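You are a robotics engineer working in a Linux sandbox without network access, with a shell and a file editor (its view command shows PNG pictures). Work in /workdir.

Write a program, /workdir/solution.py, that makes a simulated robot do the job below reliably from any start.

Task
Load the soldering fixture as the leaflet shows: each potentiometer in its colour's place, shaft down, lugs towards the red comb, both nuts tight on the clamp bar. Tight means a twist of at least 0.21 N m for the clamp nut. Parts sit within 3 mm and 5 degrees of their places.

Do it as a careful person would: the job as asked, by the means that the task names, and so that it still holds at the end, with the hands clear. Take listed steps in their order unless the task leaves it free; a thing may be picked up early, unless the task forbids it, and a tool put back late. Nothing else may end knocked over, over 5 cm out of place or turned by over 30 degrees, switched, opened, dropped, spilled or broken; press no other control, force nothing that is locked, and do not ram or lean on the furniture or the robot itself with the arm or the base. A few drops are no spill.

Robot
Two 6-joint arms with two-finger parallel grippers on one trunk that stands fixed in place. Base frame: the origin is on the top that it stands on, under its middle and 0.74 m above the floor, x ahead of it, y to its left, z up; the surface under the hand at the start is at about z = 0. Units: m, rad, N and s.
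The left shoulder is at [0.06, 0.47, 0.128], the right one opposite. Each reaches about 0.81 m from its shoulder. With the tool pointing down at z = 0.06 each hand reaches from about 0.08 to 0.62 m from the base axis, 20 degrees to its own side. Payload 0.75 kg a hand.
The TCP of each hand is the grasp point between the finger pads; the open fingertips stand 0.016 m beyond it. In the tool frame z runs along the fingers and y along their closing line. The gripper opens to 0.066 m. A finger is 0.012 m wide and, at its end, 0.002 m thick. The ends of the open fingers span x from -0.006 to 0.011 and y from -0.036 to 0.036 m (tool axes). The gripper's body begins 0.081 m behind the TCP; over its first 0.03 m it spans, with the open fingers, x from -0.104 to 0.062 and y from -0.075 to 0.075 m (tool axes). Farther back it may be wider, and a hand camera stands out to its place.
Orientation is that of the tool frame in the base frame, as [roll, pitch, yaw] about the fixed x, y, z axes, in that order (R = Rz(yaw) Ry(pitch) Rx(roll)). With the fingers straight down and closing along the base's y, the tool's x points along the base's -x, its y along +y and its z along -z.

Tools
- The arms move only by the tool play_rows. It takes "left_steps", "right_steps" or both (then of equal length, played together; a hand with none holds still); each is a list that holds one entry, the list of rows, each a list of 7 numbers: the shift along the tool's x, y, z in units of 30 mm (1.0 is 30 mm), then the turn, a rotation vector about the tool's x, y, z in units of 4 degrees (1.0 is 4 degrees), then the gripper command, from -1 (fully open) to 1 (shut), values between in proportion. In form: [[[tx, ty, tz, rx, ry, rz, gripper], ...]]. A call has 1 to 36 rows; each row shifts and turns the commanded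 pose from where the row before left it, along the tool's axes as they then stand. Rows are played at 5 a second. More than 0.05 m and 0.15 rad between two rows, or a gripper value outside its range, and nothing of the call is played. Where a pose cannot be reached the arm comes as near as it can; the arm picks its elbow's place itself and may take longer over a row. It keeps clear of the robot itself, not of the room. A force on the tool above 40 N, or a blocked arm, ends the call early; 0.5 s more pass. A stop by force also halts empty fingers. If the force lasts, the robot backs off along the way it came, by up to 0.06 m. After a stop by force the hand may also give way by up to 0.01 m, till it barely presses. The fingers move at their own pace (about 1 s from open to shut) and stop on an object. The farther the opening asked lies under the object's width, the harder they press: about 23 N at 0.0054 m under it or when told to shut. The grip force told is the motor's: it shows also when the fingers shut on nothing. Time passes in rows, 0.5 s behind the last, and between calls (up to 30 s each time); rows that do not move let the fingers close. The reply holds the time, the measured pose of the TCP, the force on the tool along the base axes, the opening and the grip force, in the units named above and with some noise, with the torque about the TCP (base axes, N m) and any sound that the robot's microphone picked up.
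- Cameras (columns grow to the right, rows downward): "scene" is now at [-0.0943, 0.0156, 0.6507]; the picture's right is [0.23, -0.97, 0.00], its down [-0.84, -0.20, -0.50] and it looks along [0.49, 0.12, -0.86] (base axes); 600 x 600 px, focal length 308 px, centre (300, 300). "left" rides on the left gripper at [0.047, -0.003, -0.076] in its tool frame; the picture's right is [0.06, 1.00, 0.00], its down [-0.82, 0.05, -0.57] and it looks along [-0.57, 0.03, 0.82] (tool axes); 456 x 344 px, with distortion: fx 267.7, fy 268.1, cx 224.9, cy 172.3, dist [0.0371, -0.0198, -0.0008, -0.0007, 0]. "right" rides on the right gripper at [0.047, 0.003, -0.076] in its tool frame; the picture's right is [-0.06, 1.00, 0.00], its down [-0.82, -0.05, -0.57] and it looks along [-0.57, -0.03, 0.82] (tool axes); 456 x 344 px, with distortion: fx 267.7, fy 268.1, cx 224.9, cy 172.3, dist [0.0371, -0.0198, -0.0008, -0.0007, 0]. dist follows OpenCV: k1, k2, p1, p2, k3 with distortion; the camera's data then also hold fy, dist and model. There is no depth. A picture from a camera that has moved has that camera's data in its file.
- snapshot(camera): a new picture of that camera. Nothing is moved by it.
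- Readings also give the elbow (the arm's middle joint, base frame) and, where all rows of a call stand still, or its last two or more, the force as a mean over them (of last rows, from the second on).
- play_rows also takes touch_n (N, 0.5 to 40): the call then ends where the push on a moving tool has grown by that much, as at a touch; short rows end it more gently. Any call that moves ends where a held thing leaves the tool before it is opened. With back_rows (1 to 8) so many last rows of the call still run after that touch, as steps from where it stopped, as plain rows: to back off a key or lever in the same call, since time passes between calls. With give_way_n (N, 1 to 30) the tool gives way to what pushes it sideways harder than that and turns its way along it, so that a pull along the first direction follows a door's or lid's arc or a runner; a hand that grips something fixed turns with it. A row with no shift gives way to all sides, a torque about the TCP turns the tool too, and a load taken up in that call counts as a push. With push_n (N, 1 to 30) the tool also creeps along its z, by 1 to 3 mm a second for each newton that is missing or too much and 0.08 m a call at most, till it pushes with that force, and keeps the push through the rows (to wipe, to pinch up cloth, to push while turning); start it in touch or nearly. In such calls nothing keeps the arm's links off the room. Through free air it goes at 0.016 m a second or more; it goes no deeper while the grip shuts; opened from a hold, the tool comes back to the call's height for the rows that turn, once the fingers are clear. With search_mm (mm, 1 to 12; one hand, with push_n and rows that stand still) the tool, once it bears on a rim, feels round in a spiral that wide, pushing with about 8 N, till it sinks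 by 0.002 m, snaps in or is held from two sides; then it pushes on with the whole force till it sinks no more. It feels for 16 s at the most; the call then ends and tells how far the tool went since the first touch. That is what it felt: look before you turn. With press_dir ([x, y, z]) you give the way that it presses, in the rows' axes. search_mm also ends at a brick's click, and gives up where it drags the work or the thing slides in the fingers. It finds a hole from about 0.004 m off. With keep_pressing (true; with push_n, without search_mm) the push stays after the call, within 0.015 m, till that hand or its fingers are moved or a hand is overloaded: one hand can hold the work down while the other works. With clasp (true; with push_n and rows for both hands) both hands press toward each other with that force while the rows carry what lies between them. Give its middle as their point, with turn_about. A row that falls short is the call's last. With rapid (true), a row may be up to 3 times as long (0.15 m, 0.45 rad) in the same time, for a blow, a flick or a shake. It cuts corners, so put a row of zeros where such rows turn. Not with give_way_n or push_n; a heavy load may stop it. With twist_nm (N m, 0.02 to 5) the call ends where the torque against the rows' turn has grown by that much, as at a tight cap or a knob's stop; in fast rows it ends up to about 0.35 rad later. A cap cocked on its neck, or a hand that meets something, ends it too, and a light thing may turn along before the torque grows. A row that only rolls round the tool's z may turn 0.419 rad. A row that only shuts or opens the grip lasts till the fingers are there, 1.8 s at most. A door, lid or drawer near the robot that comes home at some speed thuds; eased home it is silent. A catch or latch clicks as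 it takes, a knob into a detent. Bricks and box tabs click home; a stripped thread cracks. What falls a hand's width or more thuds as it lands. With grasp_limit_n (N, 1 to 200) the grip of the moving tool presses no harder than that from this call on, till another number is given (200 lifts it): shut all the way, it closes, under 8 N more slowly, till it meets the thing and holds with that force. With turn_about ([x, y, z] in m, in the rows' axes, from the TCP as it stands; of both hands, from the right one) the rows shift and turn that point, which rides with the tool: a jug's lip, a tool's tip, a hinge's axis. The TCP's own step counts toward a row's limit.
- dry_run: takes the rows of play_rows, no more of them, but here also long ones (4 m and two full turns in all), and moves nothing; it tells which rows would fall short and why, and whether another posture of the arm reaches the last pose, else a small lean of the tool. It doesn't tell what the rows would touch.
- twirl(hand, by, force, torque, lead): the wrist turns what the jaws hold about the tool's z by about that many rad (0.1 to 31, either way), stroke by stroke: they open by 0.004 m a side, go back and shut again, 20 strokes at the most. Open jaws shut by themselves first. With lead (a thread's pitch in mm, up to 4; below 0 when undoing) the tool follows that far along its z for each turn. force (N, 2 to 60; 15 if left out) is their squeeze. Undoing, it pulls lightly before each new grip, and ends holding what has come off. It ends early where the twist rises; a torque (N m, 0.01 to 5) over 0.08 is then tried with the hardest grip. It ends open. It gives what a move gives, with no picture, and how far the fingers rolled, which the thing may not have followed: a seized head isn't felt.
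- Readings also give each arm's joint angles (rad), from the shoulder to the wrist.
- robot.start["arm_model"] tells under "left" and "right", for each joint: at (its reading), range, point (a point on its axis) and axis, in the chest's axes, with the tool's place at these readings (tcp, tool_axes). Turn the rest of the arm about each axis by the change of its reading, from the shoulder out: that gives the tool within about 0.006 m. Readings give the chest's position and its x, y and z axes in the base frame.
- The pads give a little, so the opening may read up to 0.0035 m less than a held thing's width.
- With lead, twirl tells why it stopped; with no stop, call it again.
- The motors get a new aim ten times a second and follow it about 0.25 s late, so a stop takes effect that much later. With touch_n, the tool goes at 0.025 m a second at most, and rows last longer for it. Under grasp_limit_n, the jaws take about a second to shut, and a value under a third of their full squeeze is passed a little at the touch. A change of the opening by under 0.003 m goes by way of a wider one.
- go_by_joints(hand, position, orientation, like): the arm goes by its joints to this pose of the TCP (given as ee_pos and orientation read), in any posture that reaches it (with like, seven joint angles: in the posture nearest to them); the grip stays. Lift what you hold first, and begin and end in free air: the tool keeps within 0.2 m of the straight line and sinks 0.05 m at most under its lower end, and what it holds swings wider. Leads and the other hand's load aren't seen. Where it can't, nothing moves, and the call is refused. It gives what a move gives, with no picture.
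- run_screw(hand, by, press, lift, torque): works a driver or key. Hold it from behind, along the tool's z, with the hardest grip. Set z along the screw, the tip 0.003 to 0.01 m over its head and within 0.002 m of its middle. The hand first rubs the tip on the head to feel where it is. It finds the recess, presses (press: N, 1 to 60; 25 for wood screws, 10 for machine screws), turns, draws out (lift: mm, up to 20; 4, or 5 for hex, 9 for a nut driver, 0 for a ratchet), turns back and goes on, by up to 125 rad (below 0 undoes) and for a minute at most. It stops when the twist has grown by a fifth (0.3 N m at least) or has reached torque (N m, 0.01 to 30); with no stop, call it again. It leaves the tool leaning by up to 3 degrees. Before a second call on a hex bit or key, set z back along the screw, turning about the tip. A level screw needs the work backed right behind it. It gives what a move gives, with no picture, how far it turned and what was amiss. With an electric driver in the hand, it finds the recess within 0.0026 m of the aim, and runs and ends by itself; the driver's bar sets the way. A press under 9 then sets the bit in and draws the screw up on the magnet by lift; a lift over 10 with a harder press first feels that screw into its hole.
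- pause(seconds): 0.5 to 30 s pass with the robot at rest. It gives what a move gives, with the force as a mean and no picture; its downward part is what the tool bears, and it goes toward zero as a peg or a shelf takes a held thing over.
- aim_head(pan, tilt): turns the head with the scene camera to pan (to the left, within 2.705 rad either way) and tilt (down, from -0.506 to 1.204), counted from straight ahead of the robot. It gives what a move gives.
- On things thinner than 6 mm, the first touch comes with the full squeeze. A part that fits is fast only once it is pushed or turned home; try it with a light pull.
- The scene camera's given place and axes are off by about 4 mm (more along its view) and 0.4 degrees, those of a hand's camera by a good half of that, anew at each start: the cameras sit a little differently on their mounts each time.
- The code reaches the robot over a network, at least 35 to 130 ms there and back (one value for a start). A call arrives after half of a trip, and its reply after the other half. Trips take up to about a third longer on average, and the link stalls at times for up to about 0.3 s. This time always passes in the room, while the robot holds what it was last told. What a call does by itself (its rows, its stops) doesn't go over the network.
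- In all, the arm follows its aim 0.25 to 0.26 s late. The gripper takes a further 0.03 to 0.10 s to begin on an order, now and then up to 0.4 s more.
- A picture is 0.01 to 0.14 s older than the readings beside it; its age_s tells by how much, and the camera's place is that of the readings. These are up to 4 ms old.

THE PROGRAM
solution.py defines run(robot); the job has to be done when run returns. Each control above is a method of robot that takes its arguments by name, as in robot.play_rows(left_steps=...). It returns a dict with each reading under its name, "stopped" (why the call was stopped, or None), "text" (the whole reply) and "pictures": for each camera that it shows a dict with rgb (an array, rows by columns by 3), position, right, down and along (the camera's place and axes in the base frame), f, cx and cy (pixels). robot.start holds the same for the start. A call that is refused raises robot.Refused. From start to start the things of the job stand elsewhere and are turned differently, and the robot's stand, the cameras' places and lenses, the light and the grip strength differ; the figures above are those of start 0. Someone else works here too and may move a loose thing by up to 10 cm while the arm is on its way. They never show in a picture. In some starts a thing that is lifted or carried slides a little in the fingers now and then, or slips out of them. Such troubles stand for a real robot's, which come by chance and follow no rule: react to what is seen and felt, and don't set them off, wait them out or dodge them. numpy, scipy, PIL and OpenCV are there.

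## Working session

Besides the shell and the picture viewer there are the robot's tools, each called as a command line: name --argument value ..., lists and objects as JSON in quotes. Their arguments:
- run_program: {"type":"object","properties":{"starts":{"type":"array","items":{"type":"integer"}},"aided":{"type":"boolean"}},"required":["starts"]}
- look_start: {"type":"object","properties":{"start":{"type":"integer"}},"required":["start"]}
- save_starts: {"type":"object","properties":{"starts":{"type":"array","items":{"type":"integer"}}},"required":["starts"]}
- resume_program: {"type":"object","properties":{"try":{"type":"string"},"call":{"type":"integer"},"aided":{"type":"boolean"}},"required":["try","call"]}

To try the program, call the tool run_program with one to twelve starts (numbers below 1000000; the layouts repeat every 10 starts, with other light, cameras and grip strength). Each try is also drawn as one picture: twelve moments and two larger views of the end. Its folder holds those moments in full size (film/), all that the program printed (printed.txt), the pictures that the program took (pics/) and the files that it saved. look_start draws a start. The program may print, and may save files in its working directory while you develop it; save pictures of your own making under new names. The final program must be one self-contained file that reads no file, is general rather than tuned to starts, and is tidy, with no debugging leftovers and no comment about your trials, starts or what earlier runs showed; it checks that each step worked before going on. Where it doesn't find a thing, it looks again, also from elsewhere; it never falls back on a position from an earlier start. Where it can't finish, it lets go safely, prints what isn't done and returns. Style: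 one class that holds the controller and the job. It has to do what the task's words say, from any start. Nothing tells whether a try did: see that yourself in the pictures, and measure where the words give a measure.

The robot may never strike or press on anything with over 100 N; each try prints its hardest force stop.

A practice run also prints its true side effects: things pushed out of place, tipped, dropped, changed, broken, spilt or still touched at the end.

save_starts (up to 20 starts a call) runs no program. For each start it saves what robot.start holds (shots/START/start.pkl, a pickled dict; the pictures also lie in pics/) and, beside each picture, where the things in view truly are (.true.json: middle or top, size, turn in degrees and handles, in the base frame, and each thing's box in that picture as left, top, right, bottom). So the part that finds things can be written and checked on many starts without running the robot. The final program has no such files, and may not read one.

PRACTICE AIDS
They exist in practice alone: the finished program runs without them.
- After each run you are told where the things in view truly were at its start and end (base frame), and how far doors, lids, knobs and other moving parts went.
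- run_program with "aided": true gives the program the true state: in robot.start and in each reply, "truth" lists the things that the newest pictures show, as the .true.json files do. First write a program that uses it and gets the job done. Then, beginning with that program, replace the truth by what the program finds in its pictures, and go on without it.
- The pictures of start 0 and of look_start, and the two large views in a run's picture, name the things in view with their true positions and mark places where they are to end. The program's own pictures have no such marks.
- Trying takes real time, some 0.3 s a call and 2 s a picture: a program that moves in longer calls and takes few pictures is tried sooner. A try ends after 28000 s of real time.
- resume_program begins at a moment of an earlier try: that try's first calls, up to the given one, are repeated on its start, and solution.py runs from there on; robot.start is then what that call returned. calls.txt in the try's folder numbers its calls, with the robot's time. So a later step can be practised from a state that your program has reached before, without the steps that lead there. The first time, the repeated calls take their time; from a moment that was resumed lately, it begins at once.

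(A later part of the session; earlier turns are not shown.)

```bash
cd /workdir; ls; wc -l src/*.py; cat src/00_head.py src/10_shapes.py
```

```text
a10.py
a6.py
a7.py
a8.py
a9.py
an1.py
build.py
built.py
cpl.py
d1.py
d2.py
d3.py
dbg.py
dev.py
e1.py
e2.py
e3.py
e4.py
e5.py
e_map.py
ed.py
fing.py
fing2.py
full.py
geo1.py
kin.py
m1.py
m10.py
m2.py
m3.py
m4.py
m5.py
m6.py
m7.py
m8.py
m9.py
mont.py
ortho0.py
pics
replay.py
rp1.py
rp2.py
rp3.py
rp4.py
rp5.py
rp6.py
runs
sfm.py
sfm2.py
sfm3.py
shots
sn.py
snap.py
solution.py
src
src_022
start0
t1.py
t10.py
t11.py
t12.py
t13.py
t2.py
t3.py
t4.py
t5.py
t6.py
t7.py
t8.py
t9.py
tile.py
tmp
tmp.jpg
   116 src/00_head.py
   191 src/10_shapes.py
   435 src/20_class.py
   225 src/25_find.py
   142 src/30_motion.py
   107 src/35_plan.py
   105 src/40_look.py
   362 src/50_handle.py
   189 src/60_job.py
  1872 total
"""Load the soldering fixture: nest bar, comb, eight potentiometers, clamp bar and two nuts.

The arms' readings are too coarse for these fits, so one Kalman state holds the arms' calibration,
the cameras' mounts and the pose of every part, and each picture refines it by matching the parts'
outlines. The joints are driven against their friction to the angles that this state asks for.
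"""
from collections import Counter
from functools import lru_cache
from itertools import islice, product
from types import SimpleNamespace

import cv2
import numpy as np
from scipy.sparse.csgraph import dijkstra
from scipy.spatial import ConvexHull
from scipy.spatial.transform import Rotation

MM = 0.001
DEG = np.pi / 180
SIDE = {"left": 1, "right": -1}
UPPER_ARM, ELBOW_OFFSET, FOREARM, WRIST_TO_TCP = 0.3, 0.05955, 0.3, 0.1997
FULL_OPENING = 0.066
DIL = 3
GAMMA = 1.6  # the cameras blur in linear light, so that is where an edge lies true
LIFTING_REACH, LOWERING_REACH = 0.51, 0.56  # from the shoulder, with the heavy nest bar

# Fixture frame, in mm: origin on the table midway between the studs, x along the bars, -y to the comb.
PLATE_TOP, STUD_X, STUD_TOP = 12, 142, 67
PIN_X, PIN_Y, PIN_TOP = 124, -65.4, 24
NEST_TOP, SHAFT, POT_TOP, CLAMP_TOP = 22, 20, 32, 14
PLACES_X = (np.arange(8) - 3.5) * 31
PLACE_COLOURS = ("green", "green", "blue", "green", "blue", "blue", "green", "blue")
BENCH_X, BENCH_Y = (-460, 450), (-400, 290)
COLOURS = ("green", "blue")
BARS = ("nest", "comb", "clamp")
ENDS = (-1, 1)
WIDTH = {"nest": 28, "comb": 14, "clamp": 14, "nut": 29.4, "green": 16, "blue": 16}
KNURL, PITCH = 0.6 * MM, 1 * MM


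def frame(position=(0, 0, 0), turn=(0, 0, 0)):
    pose = np.eye(4)
    pose[:3, :3] = cv2.Rodrigues(np.asarray(turn, float))[0]
    pose[:3, 3] = position
    return pose


def shift(x=0.0, y=0.0, z=0.0):
    return frame((x, y, z))


def spin(x=0.0, y=0.0, z=0.0):
    return frame(turn=(x, y, z))


def inverse(pose):
    back = np.eye(4)
    back[:3, :3] = pose[:3, :3].T
    back[:3, 3] = -pose[:3, 3] @ pose[:3, :3]
    return back


def apply(pose, points):
    return np.asarray(points) @ pose[:3, :3].T + pose[:3, 3]


def turn_of(pose):
    return Rotation.from_matrix(pose[:3, :3]).as_rotvec()


def yaw_of(pose):
    return np.arctan2(pose[1, 0] - pose[0, 1], pose[0, 0] + pose[1, 1])


def lean_of(pose):
    """How far a tool pose is from pointing straight down."""
    return np.arccos(np.clip(-pose[2, 2], -1, 1))


def twist_of(pose):
    return np.r_[pose[:3, 3], turn_of(pose)]


def in_units(spread):
    """Three lengths in mm and three angles in degrees, in m and rad."""
    return np.multiply(spread, [MM] * 3 + [DEG] * 3)


def ramp(rows):
    """Shares of a move, row by row, with a gentle start and end."""
    count = np.arange(int(np.ceil(rows)) + (2 if rows > 1 else 0) or 1)
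    steps = np.minimum(np.minimum(count, count[::-1]) + 1, 3)
    return np.cumsum(steps) / steps.sum()


def wrap(angle):
    return (angle + np.pi) % (2 * np.pi) - np.pi


def unit(vectors):
    return vectors / np.maximum(np.linalg.norm(vectors, axis=-1, keepdims=True), 1e-12)


def adjoint(pose):
    """Maps a small shift and turn in the pose's own axes to a twist about the outer origin."""
    matrix = np.zeros((6, 6))
    matrix[:3, :3] = matrix[3:, 3:] = pose[:3, :3]
    matrix[:3, 3:] = np.cross(pose[:3, 3], pose[:3, :3].T).T
    return matrix


def tool_down(position, heading, lean=0.0):
    """Tool pose with the camera looking towards `heading` and the fingers leaning that way."""
    return frame(position, (0, 0, heading)) @ spin(y=np.pi - lean)


def box(x, y, z, bevel=0.0):
    """Corner points of a box given by its three spans, its edges rounded by `bevel`."""
    corners = np.array([(a, b, c) for a in x for b in y for c in z], float)
    if not bevel:
        return corners
    outward = np.sign(corners - corners.mean(axis=0))
    arcs = unit(np.array([(a, b, c) for a in (0, 1) for b in (0, 1) for c in (0, 1)][1:], float))
    return (corners[:, None] + bevel * outward[:, None] * (arcs - 1)).reshape(-1, 3)


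def cylinder(x, y, z, diameter):
    angles = np.arange(24) * np.pi / 12
    return np.array([(x + diameter / 2 * np.cos(a), y + diameter / 2 * np.sin(a), h) for a in angles for h in z])


def disc(x, y, z, diameter):
    return cylinder(x, y, (z - 0.01, z + 0.01), diameter)


def bulk(boxes, spacing=4):
    """A body for clearance checks: its boxes (given as low and high corner in mm) and points along their edges."""
    boxes = np.array(boxes, float)
    cloud = [np.roll((value, a, b), axis) for low, high in boxes for axis in range(3)
             for value in np.linspace(low[axis], high[axis], int((high - low)[axis] / spacing) + 2)
             for a in (low[axis - 2], high[axis - 2]) for b in (low[axis - 1], high[axis - 1])]
    return SimpleNamespace(boxes=boxes * MM, cloud=np.unique(cloud, axis=0) * MM)


def shape(solids, marks=(), unseen=(), above=-np.inf, spacing=4):
    """A part's bulk with samples of its edges. Solids and marks are (points in mm, tone) and convex."""
    samples, tones, owners = [], [], []
    for index, (points, tone) in enumerate([*solids, *marks]):
        hull = ConvexHull(points)
        normals = hull.equations[:, :3]
        for face, (corners, neighbours) in enumerate(zip(hull.simplices, hull.neighbors)):
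            for opposite, other in enumerate(neighbours):
                a, b = points[np.delete(corners, opposite)] * MM
                if other > face and normals[face] @ normals[other] < 0.9999 and max(a[2], b[2]) > above:
                    count = int(np.ceil(np.linalg.norm(b - a) / MM))
                    samples += [(a + (b - a) * (k + 0.5) / count, (b - a) / count, normals[face], normals[other])
                                for k in range(count)]
                    tones += [tone] * count
                    owners += [index if index < len(solids) else -1] * count
    model = bulk([(p.min(axis=0), p.max(axis=0)) for p in [points for points, _ in solids] + list(unseen)], spacing)
    model.at, model.along, model.face_a, model.face_b = np.array(samples).transpose(1, 0, 2)
    model.tone, model.owner, model.rank = np.array(tones), np.array(owners), np.arange(len(tones)) * 0.618034 % 1
    return model


def part_shapes():
    posts = [x + s * 8.8 for x in PLACES_X for s in ENDS]
    shapes = {
        "plate": shape([(box((-160, 160), (-87.5, 36.5), (0, PLATE_TOP)), "dark")],
                       unseen=[cylinder(s * STUD_X, 0, (PLATE_TOP, STUD_TOP), 6) for s in ENDS]
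                       + [cylinder(s * PIN_X, PIN_Y, (PLATE_TOP, PIN_TOP), 6) for s in ENDS]
                       + [box((-182, 182), (-37.5, -13.5), (0, 6))]),
        "nest": shape([], [(disc(x, 0, NEST_TOP, 7.2), "dark") for x in PLACES_X[:-1]]
                      + [(disc(s * STUD_X, 0, NEST_TOP, 6.4), "dark") for s in ENDS]
                      + [(box((x - 1.5, x + 1.5), (-13.5, -9.5), (NEST_TOP, 25)), "dark") for x in posts],
                      unseen=[box((-153, 153), (-14, 14), (0, NEST_TOP))]),
        "comb": shape([(box((-133, 133), (-7, 7), (0, 22)), "red")]
                      + [(box((x - 12.5, x + 12.5), (-7, 7), (20, 28), 1), "red") for x in PLACES_X[1:] - 15.5],
                      [(disc(s * PIN_X, 0, 22, 6.6), "dark") for s in ENDS], spacing=6),
        "clamp": shape([(box((-153, 153), (-7, 7), (0, CLAMP_TOP)), "orange")],
                       [(disc(s * STUD_X, 0, CLAMP_TOP, 6.7), "dark") for s in ENDS]),
        "nut": shape([(cylinder(0, 0, (3.5, 15), 29.4), "dark")], [(disc(0, 0, 15, 6.4), "dark")],
                     unseen=[cylinder(0, 0, (0, 3.5), 16)]),
        "rack": shape([(box((-52, 52), (-100, 100), (0, 24)), "wood")]),
        "leaflet": shape([(box((-213, 213), (0, 3), (0, 302)), "pale")], spacing=12),
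    }
    for colour in COLOURS:
        shapes[colour] = shape([(box((-8, 8), (-8, 8), (SHAFT, POT_TOP), 1.5), colour)],
                               [(disc(0, 0, POT_TOP, 9.7), "pale")],
                               unseen=[cylinder(0, 0, (0, SHAFT), 6), box((-6.5, 6.5), (-20, -8), (20, 21.5))])
    for s in ENDS:
        corners = [(2.6 + x * (5.2 + 0.2 * up), s * y, 16 - up)
                   for x in ENDS for up in (0, 36) for y in (0.04 * up, 0.5 + 0.44 * up)]
        shapes[f"finger{s}"] = shape([(np.array(corners), "dark")], above=0)
    return shapes


@lru_cache
def gripper_bulk(opening):
    """The fingers, rails, camera, bracket and wrist in the tool frame, for an opening in mm."""
    steps = (0, 4, 9, 14, 21, 30, 41, 54, 70, 97)
    fingers = [np.sort([(-2.8 - 0.2 * up, s * opening / 2, 16 - up),
                        (8 + 0.2 * up, s * (opening / 2 + min(1.5 + 0.43 * up, 34)), 16 - start)], axis=0)
               for s in ENDS for start, up in zip(steps, steps[1:])]
    return bulk(fingers + [((-32, -75, -130), (32, 75, -78)), ((25, -28, -115), (65, 28, -62)),
                           ((-106, -32, -170), (0, 32, -79)), ((-45, -45, -240), (45, 45, -110))], 400)


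@lru_cache
def grasps(kind):
    """Ways to hold a part: the tool's pose in the part's frame, the point pinched, and a cost."""
    leans, headings, holds = (0, 10, -10, 20, -20, 30, -30, 42, -42), (0, 180), [(11 if kind == "clamp" else 13, 9, 0)]
    if kind == "nut":
        headings, holds = range(0, 360, 30), [(12, 9, 0)]
    if kind in COLOURS:
        leans = [quarter + lean for quarter in range(-90, 270, 90) for lean in (0, 10, -10, 20, -20, 30, -30, 40, -40)]
        headings, holds = range(0, 360, 90), [(27.5, 11.5, 0), (28, 14, 1), (24, 14, 1.2)]
    found = []
    for heading, lean, (height, depth, cost) in product(headings, leans, holds):
        pinch = tool_down((0, 0, height * MM), heading * DEG, lean * DEG)
        pose = pinch @ shift(0 if kind == "nut" else -2.6 * MM, 0, -depth * MM)
        if kind in COLOURS and heading % 180 == 0:
            if apply(pose, box((-2.8, 8), (0, 0), (-20, 16)) * MM)[:, 2].min() < 22.5 * MM:
                continue
            cost += 0.7
        found.append(SimpleNamespace(pose=pose, pinch=pinch, cost=cost))
    return found


def rests(kind):
    """The poses in which a part stays on a level surface at the origin."""
    if kind not in COLOURS:
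        return [np.eye(4)]
    lying = [(spin(x=-np.pi / 2), 8), (spin(y=np.pi / 2), 8), (spin(y=-np.pi / 2), 8), (spin(x=np.pi), 6)]
    return [np.eye(4)] + [shift(z=height * MM) @ turn @ shift(z=-0.026) for turn, height in lying]


def pot_surface():
    """Points on a potentiometer with their normals, areas and looks: body, disc, lug board or bare metal."""
    grid = np.arange(-7, 8, 2)
    patches = []
    for s, a, b in product(ENDS, grid, grid):
        looks = 0 if np.hypot(a, b) > 4 + s else 2 - s
        patches.append(((a, b, 26 + 6 * s), (0, 0, s), 4, looks))
        if abs(b) < 6:
            patches += [((8 * s, a, 26 + b), (s, 0, 0), 4, 0), ((a, 8 * s, 26 + b), (0, s, 0), 4, 0)]
            if a < 4:
                patches.append(((b * 1.08, a - 12, 20.7 + 0.7 * s), (0, 0, s), 4.3, 2 if a > -2 else 3))
    for angle, z in product(np.arange(8) * np.pi / 4, range(1, SHAFT, 2)):
        patches.append(((3 * np.cos(angle), 3 * np.sin(angle), z), (np.cos(angle), np.sin(angle), 0), 4.7, 3))
    points, normals, areas, looks = map(np.array, zip(*patches))
    return SimpleNamespace(points=(points - (0, 0, 26)) * MM, normals=normals, areas=areas * MM ** 2, looks=looks)


def tone_of(rgb, tone):
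    """A value that is about one higher on a surface of this tone than beside it."""
    red, green, blue = rgb[..., 0], rgb[..., 1], rgb[..., 2]
    if tone == "blue":
        return 2 * (blue - red) / (blue + red + 20)
    if tone == "green":
        return 3.5 * (2 * green - red - blue) / (2 * green + red + blue + 40)
    if tone == "red":
        return 2 * (red - green) / (red + green + 20)
    if tone == "orange":
        return 1.8 * (red - blue) / (red + blue + 20)
    if tone == "wood":
        return 3 * (red - blue) / (red + blue + 20)
    if tone == "pale":
        return np.log(red + 8)
    return -1.6 * np.log((red + green + blue) / 3 + 8)


def crossings(starts, ends, boxes):
    """Where each line, counted from 0 at its start to 1 at its end, enters each box."""
    step = (ends - starts)[:, None]
    step = np.where(np.abs(step) < 1e-9, 1e-9, step)
    low, high = (boxes[:, 0] - starts) / step, (boxes[:, 1] - starts) / step
    enter, leave = np.minimum(low, high).max(axis=2), np.maximum(low, high).min(axis=2)
    return np.where((enter < leave) & (leave > 0), enter, np.inf)


def least_distance(points, boxes):
    """Between points and boxes that are given along matching axes; below zero inside."""
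    outside = np.maximum(boxes[..., 0, :] - points, points - boxes[..., 1, :])
    deepest = outside.max(axis=-1)
    return np.where(deepest > 0, np.linalg.norm(np.maximum(outside, 0), axis=-1), deepest)


def merged(bodies):
    """Many (pose, bulk) as one cloud and one list of boxes, for `distance`."""
    return SimpleNamespace(cloud=np.vstack([apply(pose, body.cloud) for pose, body in bodies]),
                           to_local=np.array([inverse(pose)[:3] for pose, body in bodies for _ in body.boxes]),
                           boxes=np.vstack([body.boxes for _, body in bodies]))


def distance(pose, body, others, limit=0.03):
    """The gap between a bulk at a pose and merged bodies, up to a limit."""
    low, high = body.boxes[:, 0].min(axis=0), body.boxes[:, 1].max(axis=0)
    points = apply(inverse(pose), others.cloud)
    points = points[np.all((points > low - limit) & (points < high + limit), axis=1)]
    centre = others.to_local @ pose @ np.r_[(low + high) / 2, 1]
    near = least_distance(centre, others.boxes) < np.linalg.norm(high - low) / 2 + limit
    relative = others.to_local[near] @ pose
    own = body.cloud @ relative[:, :, :3].transpose(0, 2, 1) + relative[:, None, :, 3]
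    return min(least_distance(points[:, None], body.boxes).min(initial=limit),
               least_distance(own, others.boxes[near, None]).min(initial=limit))
```

```bash
cd /workdir; cat src/20_class.py src/25_find.py
```

```text
class FixtureLoader:
    """The controller of both arms and the job."""

    MATCH = 0.55  # the share of an outline that must fit
    TOUCH = 6  # N of upward force that friction alone does not give
    STROKE, TORQUE = 5.0, 0.29  # rad of one stroke on a nut; N m at the wrist, friction included, that make it tight
    ARM_SPREAD = np.r_[np.array([0.7, 0.7, 1.0, 3, 3, 3]) * DEG, [7 * MM] * 3, [0.4 * DEG] * 3]
    PLAY_SPREAD = np.r_[[0.6 * MM] * 3, [0.15 * DEG] * 3]
    MOUNT_SPREAD = np.r_[[2.5 * MM] * 3, [0.25 * DEG] * 3]
    SCENE_SPREAD = np.r_[4 * MM, 4 * MM, 7 * MM, [0.45 * DEG] * 3]

    UPPER_ARM_BULK = bulk([((-15, -60, -30), (30, 60, 310)), ((0, -55, 270), (95, 55, 330))], 400)
    FOREARM_BULK = bulk([((-35, -45, -20), (35, 45, 330))], 60)
    TRUNK_BULK = bulk([((-55, -55, 0), (55, 55, 25)), ((-55, -36, 0), (36, 36, 115)),
                       ((-105, -30, 90), (-10, 30, 270)), ((-170, -30, 270), (-70, 30, 480))], 30)
    BASE_BULK = bulk([((-105, -48, 0), (105, 48, 20)), ((-48, -105, 0), (48, 105, 20)), ((-80, -80, 0), (80, 80, 20)),
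                      ((-195, -60, 0), (72, 60, 80)), ((-50, -75, 0), (50, 75, 150))], 15)
    UNKNOWN_POT_BULK = bulk([((-17, -17, 0), (17, 17, 34))])
    WALLS_BULK = bulk([((-900, -900, 0), (-460, 900, 900)), ((-900, 375, 0), (900, 900, 900))], 2000)
    CLUTTER_BULK = bulk([((-460, 215, 0), (-335, 375, 50)), ((-345, 300, 0), (-225, 375, 50)), ((240, 305, 0), (350, 375, 50)),
                         ((335, 215, 0), (580, 375, 50)), ((450, -130, 0), (900, 140, 14)), ((461, -120, 0), (900, 130, 45)),
                         ((580, 195, 0), (900, 375, 70)), ((580, 230, 0), (900, 375, 270))], 15)

    RISING_LAG = np.array([-2.5, 0, -3.5, -2, -3, -1.5]) * 1e-3
    FALLING_LAG = np.array([2.5, 4, 10.5, 3, 5.5, 3]) * 1e-3
    POSTURES = np.array([(-2.2, 2.2), (-1.2, 1.12), (0.55, 2.95), (-2.0, 2.0), (0.3, 2.08), (-2.85, 2.85)])

    def __init__(self, robot):
        self.robot = robot
        self.shapes = part_shapes()
        self.random = np.random.default_rng(0)
        self.state, self.covariance, self.slots = np.zeros(0), np.zeros((0, 0)), {}
        self.things, self.count = {}, 0
        self.surface = pot_surface()
        self.arms = {hand: self.new_arm(hand) for hand in SIDE}
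        self.set_slot("scene", self.SCENE_SPREAD)
        self.todo, self.tries, self.uncalibrated = self.steps(), Counter(), ["right", "left"]

    # ------------------------------------------------------------------ kinematics

    def new_arm(self, hand):
        start = self.robot.start
        model = start["arm_model"][hand]
        signs = np.array([-SIDE[hand], 1, 1, -SIDE[hand], 1, -SIDE[hand]])
        joints = [0, 1, 3, 4, 5, 6]
        self.set_slot(hand, self.ARM_SPREAD)
        self.set_slot(hand + " play", self.PLAY_SPREAD)
        self.set_slot(hand + " mount", self.MOUNT_SPREAD)
        q = signs * np.array(start[hand + "_joint angles"])[joints]
        return SimpleNamespace(
            shoulder=np.add(model["point"][1], start["chest position"]), signs=signs, joints=joints,
            q=q, seen_q=q, aim=q, aim_known=False, rising=np.ones(6, bool), learnt=np.zeros(6),
            grip=-1.0, opening=start[hand + "_opening"], push=0.0, twist=0.0,
            mount=inverse(self.read_pose(start, hand)) @ self.picture_pose(start["pictures"][hand]))

    @staticmethod
    def read_pose(reply, hand):
        return frame(reply[hand + "_ee_pos"], Rotation.from_euler("xyz", reply[hand + "_orientation"]).as_rotvec())

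    def links(self, hand, q):
        """Frames at the base, shoulder, elbow, forearm, wrist and TCP for these joint angles."""
        base = frame(self.arms[hand].shoulder, (0, 0, q[0]))
        shoulder = base @ spin(y=q[1])
        elbow = shoulder @ frame((ELBOW_OFFSET, 0, UPPER_ARM), (0, q[2], 0))
        forearm = elbow @ spin(z=q[3])
        wrist = forearm @ frame((0, 0, FOREARM), (0, q[4], 0))
        return base, shoulder, elbow, forearm, wrist, wrist @ frame((0, 0, WRIST_TO_TCP), (0, 0, q[5]))

    def joint_twists(self, hand, q):
        links = self.links(hand, q)
        axes = np.array([link[:3, axis] for link, axis in zip(links, (2, 1, 1, 2, 1, 2))])
        return np.vstack([np.cross([link[:3, 3] for link in links], axes).T, axes.T])

    def solve(self, hand, pose):
        """Joint angles (elbow up, wrist unflipped) that read as this pose, or None out of reach."""
        x, y, z = apply(pose, (0, 0, -WRIST_TO_TCP)) - self.arms[hand].shoulder
        upper, bend = np.hypot(UPPER_ARM, ELBOW_OFFSET), np.arctan2(ELBOW_OFFSET, UPPER_ARM)
        cosine = (x * x + y * y + z * z - upper ** 2 - FOREARM ** 2) / (2 * upper * FOREARM)
        if abs(cosine) > 1:
            return None
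        fold = np.arccos(cosine)
        base = np.arctan2(y, x)
        shoulder = np.arctan2(np.hypot(x, y), z) - np.arctan2(FOREARM * np.sin(fold), upper + FOREARM * cosine) - bend
        wrist = inverse(spin(z=base) @ spin(y=shoulder + fold + bend)) @ pose
        return np.array([base, shoulder, fold + bend, np.arctan2(wrist[1, 2], wrist[0, 2]),
                         np.arccos(np.clip(wrist[2, 2], -1, 1)), np.arctan2(wrist[2, 1], -wrist[2, 0])])

    def footing(self, hand):
        """How the arm stands off the frame that the pictures are measured in."""
        return frame(self.value(hand)[6:9], self.value(hand)[9:])

    def tool(self, hand, q=None):
        """Where the tool truly is at these readings, as far as is known."""
        error, play = self.value(hand), self.value(hand + " play")
        read = self.links(hand, (self.arms[hand].q if q is None else q) + error[:6])[-1]
        return self.footing(hand) @ read @ frame(play[:3], play[3:])

    def joints_for(self, hand, pose):
        """The readings at which the tool truly has this pose, or None."""
        error, play = self.value(hand), self.value(hand + " play")
        q = self.solve(hand, inverse(self.footing(hand)) @ pose @ inverse(frame(play[:3], play[3:])))
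        return None if q is None else q - error[:6]

    # ------------------------------------------------------------------ what is known

    def value(self, name):
        return self.state[self.slots[name]]

    def set_slot(self, name, spread):
        """Gives the state a fresh, independent block of unknowns."""
        if name not in self.slots:
            self.slots[name] = slice(len(self.state), len(self.state) + len(spread))
            self.state = np.pad(self.state, (0, len(spread)))
            self.covariance = np.pad(self.covariance, (0, len(spread)))
        self.state[self.slots[name]] = 0
        self.covariance[self.slots[name]] = self.covariance[:, self.slots[name]] = 0
        self.loosen(name, spread)

    def loosen(self, name, spread, about=None):
        """Adds uncertainty; for a thing it may be given in the axes of a frame that rides on it."""
        root = np.diag(spread) if about is None else adjoint(about) * spread
        self.covariance[self.slots[name], self.slots[name]] += root @ root.T

    def put(self, name, kind, pose, spread, hand=None):
        """Notes a thing at a pose, in the room or in a hand's tool frame; spread is in mm and degrees."""
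        self.things[name] = SimpleNamespace(kind=kind, anchor=pose, hand=hand, examined=bool(hand), seated=False)
        self.set_slot(name, in_units(spread))

    def forget(self, name):
        gone = self.slots.pop(name)
        keep = np.delete(np.arange(len(self.state)), gone)
        self.state, self.covariance = self.state[keep], self.covariance[np.ix_(keep, keep)]
        self.slots = {key: slot if slot.start < gone.start else slice(slot.start - 6, slot.stop - 6)
                      for key, slot in self.slots.items()}
        del self.things[name]

    def named(self, *kinds):
        return [name for name, thing in self.things.items() if thing.kind in kinds]

    def local_pose(self, name):
        return self.things[name].anchor @ frame(self.value(name)[:3], self.value(name)[3:])

    def pose(self, name):
        hand = self.things[name].hand
        return self.tool(hand) @ self.local_pose(name) if hand else self.local_pose(name)

    def tool_twists(self, hand):
        """How each unknown moves the tool."""
        twists = np.zeros((6, len(self.state)))
        twists[:, self.slots[hand]] = np.hstack([self.joint_twists(hand, self.arms[hand].q + self.value(hand)[:6]),
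                                                 np.eye(6)])
        twists[:, self.slots[hand + " play"]] = adjoint(self.tool(hand))
        return twists

    def thing_twists(self, name):
        hand = self.things[name].hand
        twists = self.tool_twists(hand) if hand else np.zeros((6, len(self.state)))
        twists[:, self.slots[name]] = adjoint(self.pose(name))
        return twists

    # ------------------------------------------------------------------ cameras

    @staticmethod
    def picture_pose(picture):
        axes = np.column_stack([picture["right"], picture["down"], picture["along"]])
        return frame(picture["position"], Rotation.from_matrix(axes).as_rotvec())

    def make_view(self, camera, picture):
        rgb = cv2.GaussianBlur(picture["rgb"].astype(np.float32), (0, 0), 0.5)
        sample = rgb[::4, ::4].reshape(-1, 3)
        grey = np.median(sample[(sample.min(axis=1) > 0.65 * sample.max(axis=1)) & (sample[:, 1] >= np.median(sample))], axis=0)
        view = SimpleNamespace(
            camera=camera, rgb=rgb * (140 / grey), noise=0.6 if camera == "scene" else 0.3,
            bias=(0.6, 0.6, 0.6) if camera == "scene" else (0.12, 0.12, 0.25),
            given=self.picture_pose(picture), focal=np.array([picture["f"], picture.get("fy", picture["f"])]),
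            centre=np.array([picture["cx"], picture["cy"]]), lens=np.array(picture.get("dist", np.zeros(5)), float))
        for hand, arm in self.arms.items():
            kept = np.exp(-np.abs(arm.q - arm.seen_q) @ [2, 2, 2, 1, 1, 1])
            slot = self.slots[hand + " play"]
            self.state[slot] *= kept
            self.covariance[slot] *= kept
            self.covariance[:, slot] *= kept
            self.loosen(hand + " play", self.PLAY_SPREAD * np.sqrt(1 - kept ** 2))
            arm.seen_q = arm.q
        return view

    def eye(self, view):
        """The camera's true pose."""
        if view.camera == "scene":
            return view.given @ frame(self.value("scene")[:3], self.value("scene")[3:])
        return self.tool(view.camera) @ self.mount(view.camera)

    def mount(self, hand):
        error = self.value(hand + " mount")
        return self.arms[hand].mount @ frame(error[:3], error[3:])

    def eye_twists(self, view):
        held = view.camera in SIDE
        twists = self.tool_twists(view.camera) if held else np.zeros((6, len(self.state)))
        twists[:, self.slots[view.camera + " mount" if held else "scene"]] = adjoint(self.eye(view))
        return twists

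    @staticmethod
    def pixels(view, points):
        """Pixels of points in the camera's frame."""
        flat = np.clip(points[..., :2] / np.maximum(points[..., 2:], 1e-4), -1.5, 1.5)
        x, y = flat[..., 0], flat[..., 1]
        k1, k2, p1, p2, _ = view.lens
        r2 = x * x + y * y
        radial = 1 + k1 * r2 + k2 * r2 * r2
        bent = np.stack([x * radial + 2 * p1 * x * y + p2 * (r2 + 2 * x * x),
                         y * radial + 2 * p2 * x * y + p1 * (r2 + 2 * y * y)], axis=-1)
        return bent * view.focal + view.centre

    def on_level(self, view, pixels, height):
        """Where the rays through these pixels meet a level plane."""
        flat = cv2.undistortPoints(((np.reshape(pixels, (-1, 1, 2)) - view.centre) / view.focal), np.eye(3), view.lens)
        eye = self.eye(view)
        rays = np.pad(flat[:, 0], ((0, 0), (0, 1)), constant_values=1) @ eye[:3, :3].T
        return eye[:3, 3] + rays * ((height - eye[2, 3]) / np.minimum(rays[:, 2:], -1e-3))

    def free_pixels(self, view, margin=3):
        """The part of a picture that the camera's own fingers leave free."""
        free = np.ones(view.rgb.shape[:2], np.uint8)
        if view.camera in SIDE:
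            to_camera = inverse(self.mount(view.camera))
            for s in (-1, 1):
                corners = np.array([(16.5, 20, -28), (8, 0, 16), (-2.8, 0, 16), (-15, 2, -40)]) * MM
                corners[:, 1] = s * (corners[:, 1] + self.arms[view.camera].opening / 2)
                outer, near, far, inner = self.pixels(view, apply(to_camera, corners))
                knuckle = near + (outer - near) * 46 / max(outer[1] - near[1], 1)
                outline = [near, far, far + 4 * (inner - far), (228 + s * 500, 700), knuckle + (s * 500, -15), knuckle]
                cv2.fillPoly(free, [np.int32(outline)], 0)
        return cv2.erode(free, np.ones((2 * margin + 1,) * 2, np.uint8), borderValue=0)

    def arm_bodies(self, hand, q=None, opening=None):
        """(pose, bulk) of an arm's upper arm, forearm and gripper."""
        q = self.arms[hand].q if q is None else q
        _, shoulder, elbow, *_ = self.footing(hand) @ self.links(hand, q + self.value(hand)[:6])
        opening = self.arms[hand].opening if opening is None else opening
        return [(shoulder, self.UPPER_ARM_BULK), (elbow, self.FOREARM_BULK),
                (self.tool(hand, q), gripper_bulk(round(opening / MM)))]

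    def bodies(self, skip):
        """(pose, bulk) of all that is known but the arms and things named in `skip`."""
        found = [(self.pose(name), self.UNKNOWN_POT_BULK if thing.kind in COLOURS and not thing.examined
                  else self.shapes[thing.kind]) for name, thing in self.things.items() if name not in skip]
        found += [(np.eye(4), self.TRUNK_BULK)] + [(self.footing(side) @ shift(*arm.shoulder[:2]), self.BASE_BULK)
                                                   for side, arm in self.arms.items()]
        return found + [body for hand in SIDE if hand not in skip for body in self.arm_bodies(hand)]

    def hidden(self, origin, points, skip):
        """Which of these points in the room lie behind a known thing or an arm."""
        covered = np.zeros(len(points), bool)
        for pose, body in self.bodies(skip):
            to_local = inverse(pose)
            boxes = body.boxes + np.array([[0.6], [-0.6]]) * MM
            covered |= crossings(apply(to_local, origin), apply(to_local, points), boxes).min(axis=1) < 0.999
        return covered

    def uncovered(self, view, skip=()):
        """The pixels that no arm or known thing covers, but for those in `skip`."""
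        free, to_camera = self.free_pixels(view), inverse(self.eye(view))
        for pose, body in self.bodies([view.camera, *skip]):
            for corners in body.boxes:
                points = apply(to_camera @ pose, box(*corners.T))
                if points[:, 2].min() < 0.01 < points[:, 2].max():
                    points = apply(to_camera @ pose, bulk([corners / MM], 15).cloud)
                if len(points := points[points[:, 2] > 0.01]):
< truncated lines 270-429 >
..., 1)):
            self.put(name, name, shift(y=s * self.arms[view.camera].opening / 2), [0.1, 0.1, 0.1, 0.2, 0.2, 0.2], view.camera)
        match = self.fit([view], names, names)
        for name in names:
            self.forget(name)
        return min(match.values(), default=0)

    # ------------------------------------------------------------------ finding things

    def on_bench(self, points, margin=0.0):
        x, y = apply(inverse(self.pose("plate")), points).T[:2] / MM
        return (BENCH_X[0] + margin < x) & (x < BENCH_X[1] - margin) & (BENCH_Y[0] + margin < y) & (y < BENCH_Y[1] - margin)

    def plan_view(self, view, height, skip):
        """The picture laid on a level plane in cells of 2 mm: colours, which cells show, and where they are."""
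        x, y = np.meshgrid(np.arange(-0.12, 0.7, 2 * MM), np.arange(-0.42, 0.68, 2 * MM))
        cells = np.stack([x, y, np.full_like(x, height)], axis=-1)
        pixels = np.float32(self.pixels(view, apply(inverse(self.eye(view)), cells)))
        shown = cv2.remap(self.uncovered(view, skip), pixels, None, cv2.INTER_NEAREST) > 0
        if "plate" in self.things:
            shown &= self.on_bench(cells.reshape(-1, 3), -30).reshape(x.shape)
        return cv2.remap(view.rgb, pixels, None, cv2.INTER_LINEAR), shown, cells

    def pattern(self, kind, rgb, table):
        """Spots on a block (x and y in mm, weight) and a field over the plan view on which they add up where it lies."""
        if kind == "nest":
            dark = tone_of(rgb, "dark")
            spots = [(x, 0, 1 / 14) for x in (-STUD_X, *PLACES_X[:-1], STUD_X)]
            spots += [(x + s * 8.8, -11.5, 1 / 45) for x in PLACES_X for s in ENDS]
            return np.array(spots), np.clip(5 * (cv2.GaussianBlur(dark, (0, 0), 0.8) - cv2.GaussianBlur(dark, (0, 0), 2.5)), -0.5, 1)
        low, high = self.shapes[kind].boxes[0] / MM
        x, y = np.meshgrid(np.arange(low[0] - 13, high[0] + 14, 2), np.arange(low[1] - 13, high[1] + 14, 2))
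        outside = np.maximum.reduce([low[0] - x, x - high[0], low[1] - y, y - high[1]])
        weights = (outside < 0) / np.sum(outside < 0) - (outside > 4) / np.sum(outside > 4)
        tone = {"plate": "dark", "rack": "wood", "comb": "red", "clamp": "orange"}[kind]
        field = 1.3 * (tone_of(rgb, tone) - tone_of(table, tone))
        if kind == "clamp":
            field -= 2 * np.maximum(tone_of(rgb, "red") - 0.6, 0)
        if kind == "comb":
            field -= np.maximum(tone_of(rgb, "green") + 0.6, 0)
        return np.column_stack([x.ravel(), y.ravel(), weights.ravel()]), np.clip(field, 0, 1)

    def best_pattern(self, view, kind, yaws):
        """The score and level pose at which a block's pattern fits best."""
        height = self.shapes[kind].boxes[0, 1, 2] * (1 if kind == "nest" else 0.8)
        rgb, shown, cells = self.plan_view(view, height, [kind, *self.named("nut", *COLOURS)])
        spots, field = self.pattern(kind, rgb, np.median(rgb[shown], axis=0))
        best = (-np.inf, None)
        for yaw in yaws:
            kernel = np.zeros((221, 221), np.float32)
            column, row = (apply(spin(z=yaw), spots * (0.5, 0.5, 0))[:, :2] + 110).round().astype(int).T
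            np.add.at(kernel, (row, column), spots[:, 2])
            scores = cv2.filter2D(np.float32(field * shown), -1, kernel, borderType=cv2.BORDER_CONSTANT)
            _, score, _, (column, row) = cv2.minMaxLoc(scores)
            if score > best[0]:
                best = (score, frame((*cells[row, column, :2], 0), (0, 0, yaw)))
        return best

    def find_block(self, view, kind):
        """Looks for the plate, the rack or a bar anywhere in the picture and notes it if its outline fits there."""
        yaws = {"plate": np.arange(-130, -50, 2), "nest": np.arange(0, 360, 1.5)}.get(kind, np.arange(-90, 90, 2.5))
        score, pose = self.best_pattern(view, kind, yaws * DEG)
        self.put(kind, kind, pose, [4, 4, 0.05, 0.05, 0.05, 1.2])
        if score < 0.25 or self.fit([view], [kind], [kind]).get(kind, 0) < self.MATCH:
            self.forget(kind)
        return kind in self.things

    def find_leaflet(self, view):
        """The leaflet leans behind the plate; its outline tells just where."""
        self.put("leaflet", "leaflet", self.pose("plate") @ frame((0, 0.175, 0), (-30 * DEG, 0, 0)), [14, 14, 2, 0.5, 0.3, 2])
        before = self.state.copy(), self.covariance.copy()
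        seen = self.fit([view], ["leaflet"], ["leaflet"]).get("leaflet", 0) >= self.MATCH
        pose = self.pose("leaflet") @ shift(y=0 if seen else -0.015)
        self.state, self.covariance = before
        self.put("leaflet", "leaflet", pose, [0] * 6)

    def new_name(self, kind):
        self.count += 1
        return f"{kind} {self.count}"

    def colour_spots(self, view, colour):
        """Pixels of the patches of this colour that have a potentiometer's size and lie on the bench."""
        strength = tone_of(view.rgb, colour)
        mask = np.uint8(strength > 0.26)
        clear = self.uncovered(view, [name for name in self.things if name != "leaflet"])
        _, labels, stats, centres = cv2.connectedComponentsWithStats(cv2.morphologyEx(mask, cv2.MORPH_CLOSE, np.ones((2, 2))))
        points = self.on_level(view, centres, 0.02)
        depth = apply(inverse(self.eye(view)), points)[:, 2]
        sizes = stats[:, 4] / (0.016 * view.focal[0] / depth) ** 2
        for label in np.flatnonzero(sizes[1:] > 8) + 1:
            cv2.fillConvexPoly(clear, cv2.convexHull(cv2.findNonZero(np.uint8(labels == label))), 0)
        return [centres[k] for k in range(1, len(centres))
                if 0.25 < sizes[k] < 4.5 and strength[labels == k].max() > 0.38 and stats[k, 4] >= 5 and clear[labels == k].mean() > 0.8
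                and self.on_bench(points[k]) and (view.camera == "scene" or depth[k] < 0.45)]

    def pot_pixel(self, view, name):
        """Where a potentiometer's body should show, and its size there."""
        point = apply(inverse(self.eye(view)) @ self.pose(name), (0, 0, 0.026))
        return self.pixels(view, point), 0.016 * view.focal[0] / max(point[2], 0.02)

    def spot_pots(self, view):
        """Notes the potentiometers that are new in this picture and forgets the loose ones that have gone."""
        for colour in COLOURS:
            spots = self.colour_spots(view, colour)
            strength = tone_of(view.rgb, colour)
            for name in self.named(colour):
                thing, (pixel, size) = self.things[name], self.pot_pixel(view, name)
                reach = size * (0.75 if thing.examined else 1.5)
                near = [k for k, spot in enumerate(spots) if np.linalg.norm(spot - pixel) < reach]
                if near:
                    spots.pop(min(near, key=lambda k: np.linalg.norm(spots[k] - pixel)))
                elif not thing.hand and not thing.seated and size > 5 and self.shows(view, name, pixel, 1.5 * size):
                    if cv2.getRectSubPix(strength, (int(size),) * 2, tuple(pixel)).max() < 0.3:
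                        self.forget(name)
            for point in self.on_level(view, spots, 0.02) if spots else ():
                self.put(self.new_name(colour), colour, shift(*point[:2]), [6, 6, 6, 1, 1, 1])

    def shows(self, view, name, pixel, radius):
        """Whether nothing else known covers the picture round this pixel."""
        free = np.float32(self.uncovered(view, [name, "plate"]))
        inside = np.all((pixel > radius) & (pixel < np.subtract(free.shape[::-1], radius)))
        return inside and cv2.getRectSubPix(free, (int(radius) + 1,) * 2, tuple(pixel)).min() > 0.5

    def spot_nuts(self, view):
        """Notes the dark discs of a nut's size that are new in this picture."""
        rgb, shown, cells = self.plan_view(view, 0.011, self.named(*COLOURS))
        light = np.where(shown, rgb.max(axis=2), np.median(rgb[shown]))
        radius = np.hypot(*np.meshgrid(*[np.arange(-26, 27, 2)] * 2))
        inner, ring = radius < 12.5, np.abs(radius - 22) < 3.5
        score = cv2.filter2D(np.log(light + 8), -1, ring / ring.sum() - inner / inner.sum(), borderType=cv2.BORDER_REPLICATE)
        score = np.pad(score[13:-13, 13:-13], 13)
        while score.max() > 0.35:
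            row, column = np.unravel_index(score.argmax(), score.shape)
            cv2.circle(score, (int(column), int(row)), 12, 0, -1)
            patch = light[row - 13:row + 14, column - 13:column + 14]
            if np.percentile(patch[inner], 88) < 0.68 * np.percentile(patch[ring], 30) and self.on_bench(cells[row, column]):
                name = self.new_name("nut")
                self.put(name, "nut", shift(*cells[row, column, :2]), [3, 3, 0.05, 0.05, 0.05, 0.05])
                if self.fit([view], [name], [name]).get(name, 0) < self.MATCH:
                    self.forget(name)

    def pot_evidence(self, view, name):
        """For each pixel, how much it speaks for body, disc, lug board and bare metal."""
        rgb = view.rgb
        coloured = np.clip(8 * (tone_of(rgb, self.things[name].kind) - 0.33), -2, 2)
        light = np.log(rgb.mean(axis=2) + 8)
        size = int(self.pot_pixel(view, name)[1])
        around = np.log(cv2.medianBlur(np.uint8(rgb.mean(axis=2).clip(0, 255)), 2 * size + 1) + 8.0)
        brown = np.minimum(tone_of(rgb, "red"), tone_of(rgb, "wood"))
        board = np.clip(12 * (brown - 0.07), -1.2, 3) * np.clip((110 - rgb[..., 1]) / 30, -0.3, 1) ** (brown > 0.07)
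        metal = np.clip(8 * cv2.GaussianBlur(np.abs(light - around), (0, 0), size / 25) - 0.5, -0.5, 0.7)
        metal = np.where(np.ptp(rgb, axis=2) > 0.22 * rgb.max(axis=2), -0.5, metal)
        pale = np.clip(5 * (light - np.log(100)), -1.5, 0.7) - np.maximum(coloured, 0)
        fields = np.stack([coloured, pale, board, metal]) * self.uncovered(view, [name, "plate", "rack", *self.named(*COLOURS)])
        return np.pad(fields, ((0, 0), (1, 1), (1, 1)))

    def pot_scores(self, view, evidence, turns, centres):
        """How well each guess at a potentiometer's turn and body centre explains the picture."""
        eye, surface = self.eye(view), self.surface
        origin = np.einsum("hji,hj->hi", turns, eye[:3, 3] - centres)
        sight = origin[:, None] - surface.points
        facing = np.maximum(np.einsum("hpi,pi->hp", unit(sight), surface.normals), 0)
        half = np.array([7.7, 7.7, 5.7]) * MM
        low, high = (-half - surface.points) / (sight + 1e-9), (half - surface.points) / (sight + 1e-9)
        enter, leave = np.minimum(low, high).max(axis=2), np.maximum(low, high).min(axis=2)
        points = (surface.points @ turns.transpose(0, 2, 1) + centres[:, None] - eye[:3, 3]) @ eye[:3, :3]
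        column, row = np.clip(self.pixels(view, points).round() + 1, 0, np.subtract(evidence.shape[:0:-1], 1)).astype(int).T
        weights = facing * ((enter > leave) | (leave < 0)) * surface.areas / points[..., 2] ** 2
        return np.sum(weights * evidence[surface.looks, row.T, column.T], axis=1) * view.focal[0] ** 2

    def identify(self, views, name):
        """Finds how a potentiometer stands or lies, from close pictures. True if one pose fits them."""
        view, colour = views[-1], self.things[name].kind
        pixel, size = self.pot_pixel(view, name)
        spots = [spot for spot in self.colour_spots(view, colour) if np.linalg.norm(spot - pixel) < 1.6 * size]
        if not spots:
            return False
        pixel = min(spots, key=lambda spot: np.linalg.norm(spot - pixel))
        rests = [(spin(), 26), (spin(x=np.pi), 6), (spin(x=-np.pi / 2), 8), (spin(y=np.pi / 2), 8), (spin(y=-np.pi / 2), 8),
                 (spin(x=125 * DEG), 13), (spin(x=45 * DEG), 17)]
        evidence = [self.pot_evidence(each, name) for each in views]

        def scores(turns, centres):
            return sum(self.pot_scores(*pair, turns, centres) for pair in zip(views, evidence)) / size ** 2

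        ray = unit(self.on_level(view, pixel, 0)[0] - self.eye(view)[:3, 3])
        found = []
        for rest, height in rests:
            yaws = np.arange(0, 360, 10) * DEG
            turns = np.tile([(spin(z=yaw) @ rest)[:3, :3] for yaw in yaws], (3, 1, 1))
            centres = np.repeat([self.on_level(view, pixel, (height + up) * MM)[0] for up in (0, 12, 26)], len(yaws), axis=0)
            for width in (1, 0.7, 0.45, 0.3):
                best = np.argsort(-scores(turns, centres))[:8]
                turns, centres = np.repeat(turns[best], 12, axis=0), np.repeat(centres[best], 12, axis=0)
                noise = self.random.normal(size=(len(turns), 7)) * width * (np.arange(len(turns)) % 12 > 0)[:, None]
                turns = Rotation.from_rotvec(noise[:, :3] * 7 * DEG).as_matrix() @ turns
                centres = centres + noise[:, 3:6] * 0.8 * MM + noise[:, 6:] * ray * 5 * MM
            score = scores(turns, centres)
            best = np.argmax(score)
            pose = frame(centres[best], Rotation.from_matrix(turns[best]).as_rotvec()) @ shift(z=-0.026)
            lowest = apply(pose, self.shapes[colour].cloud)[:, 2].min()
            found.append((score[best] - 0.02 * min(abs(lowest) / MM, 10), pose))
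        found.sort(key=lambda pair: -pair[0])
        self.ranking = found
        return self.settle_pot(views, name, found[0][1])

    def settle_pot(self, views, name, guess):
        """Sharpens a potentiometer's pose, and sets it square if it may as well rest flat on the table."""
        colour, model = self.things[name].kind, self.shapes[self.things[name].kind]
        self.put(name, colour, guess, [0] * 6)
        self.loosen(name, in_units([3, 3, 3, 7, 7, 7]), shift(z=0.026))
        before = self.state.copy(), self.covariance.copy()
        match = self.fit(views, [name], [name]).get(name, 0)
        free, pose = (self.state, self.covariance), self.pose(name)
        axis, centre = np.argmax(np.abs(pose[2, :3])), apply(pose, (0, 0, 0.026))
        up = pose[:3, axis] * np.sign(pose[2, axis])
        square = shift(*centre) @ frame(turn=unit(np.cross(up, (0, 0, 1))) * np.arccos(min(up[2], 1))) @ shift(*-centre) @ pose
        lowest = apply(square, model.cloud)[:, 2].min()
        square = shift(*self.on_level(views[-1], self.pot_pixel(views[-1], name)[0], centre[2] - lowest)[0] - centre) @ square
        if up[2] > np.cos(20 * DEG) and abs(lowest) < 9 * MM and distance(square, model, merged(self.bodies([*SIDE, name]))) > -MM:
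            self.state, self.covariance = before
            level = np.arange(3) != axis
            self.put(name, colour, square, np.r_[np.where(level, 2, 0.1), np.where(level, 0.2, 3)])
            if self.fit(views, [name], [name]).get(name, 0) >= max(self.MATCH, match - 0.06):
                match = 1
            else:
                (self.state, self.covariance), self.things[name].anchor = free, guess
        if match < self.MATCH:
            self.put(name, colour, shift(*centre[:2]), [6, 6, 6, 1, 1, 1])
        self.things[name].examined = match >= self.MATCH
        return self.things[name].examined
```

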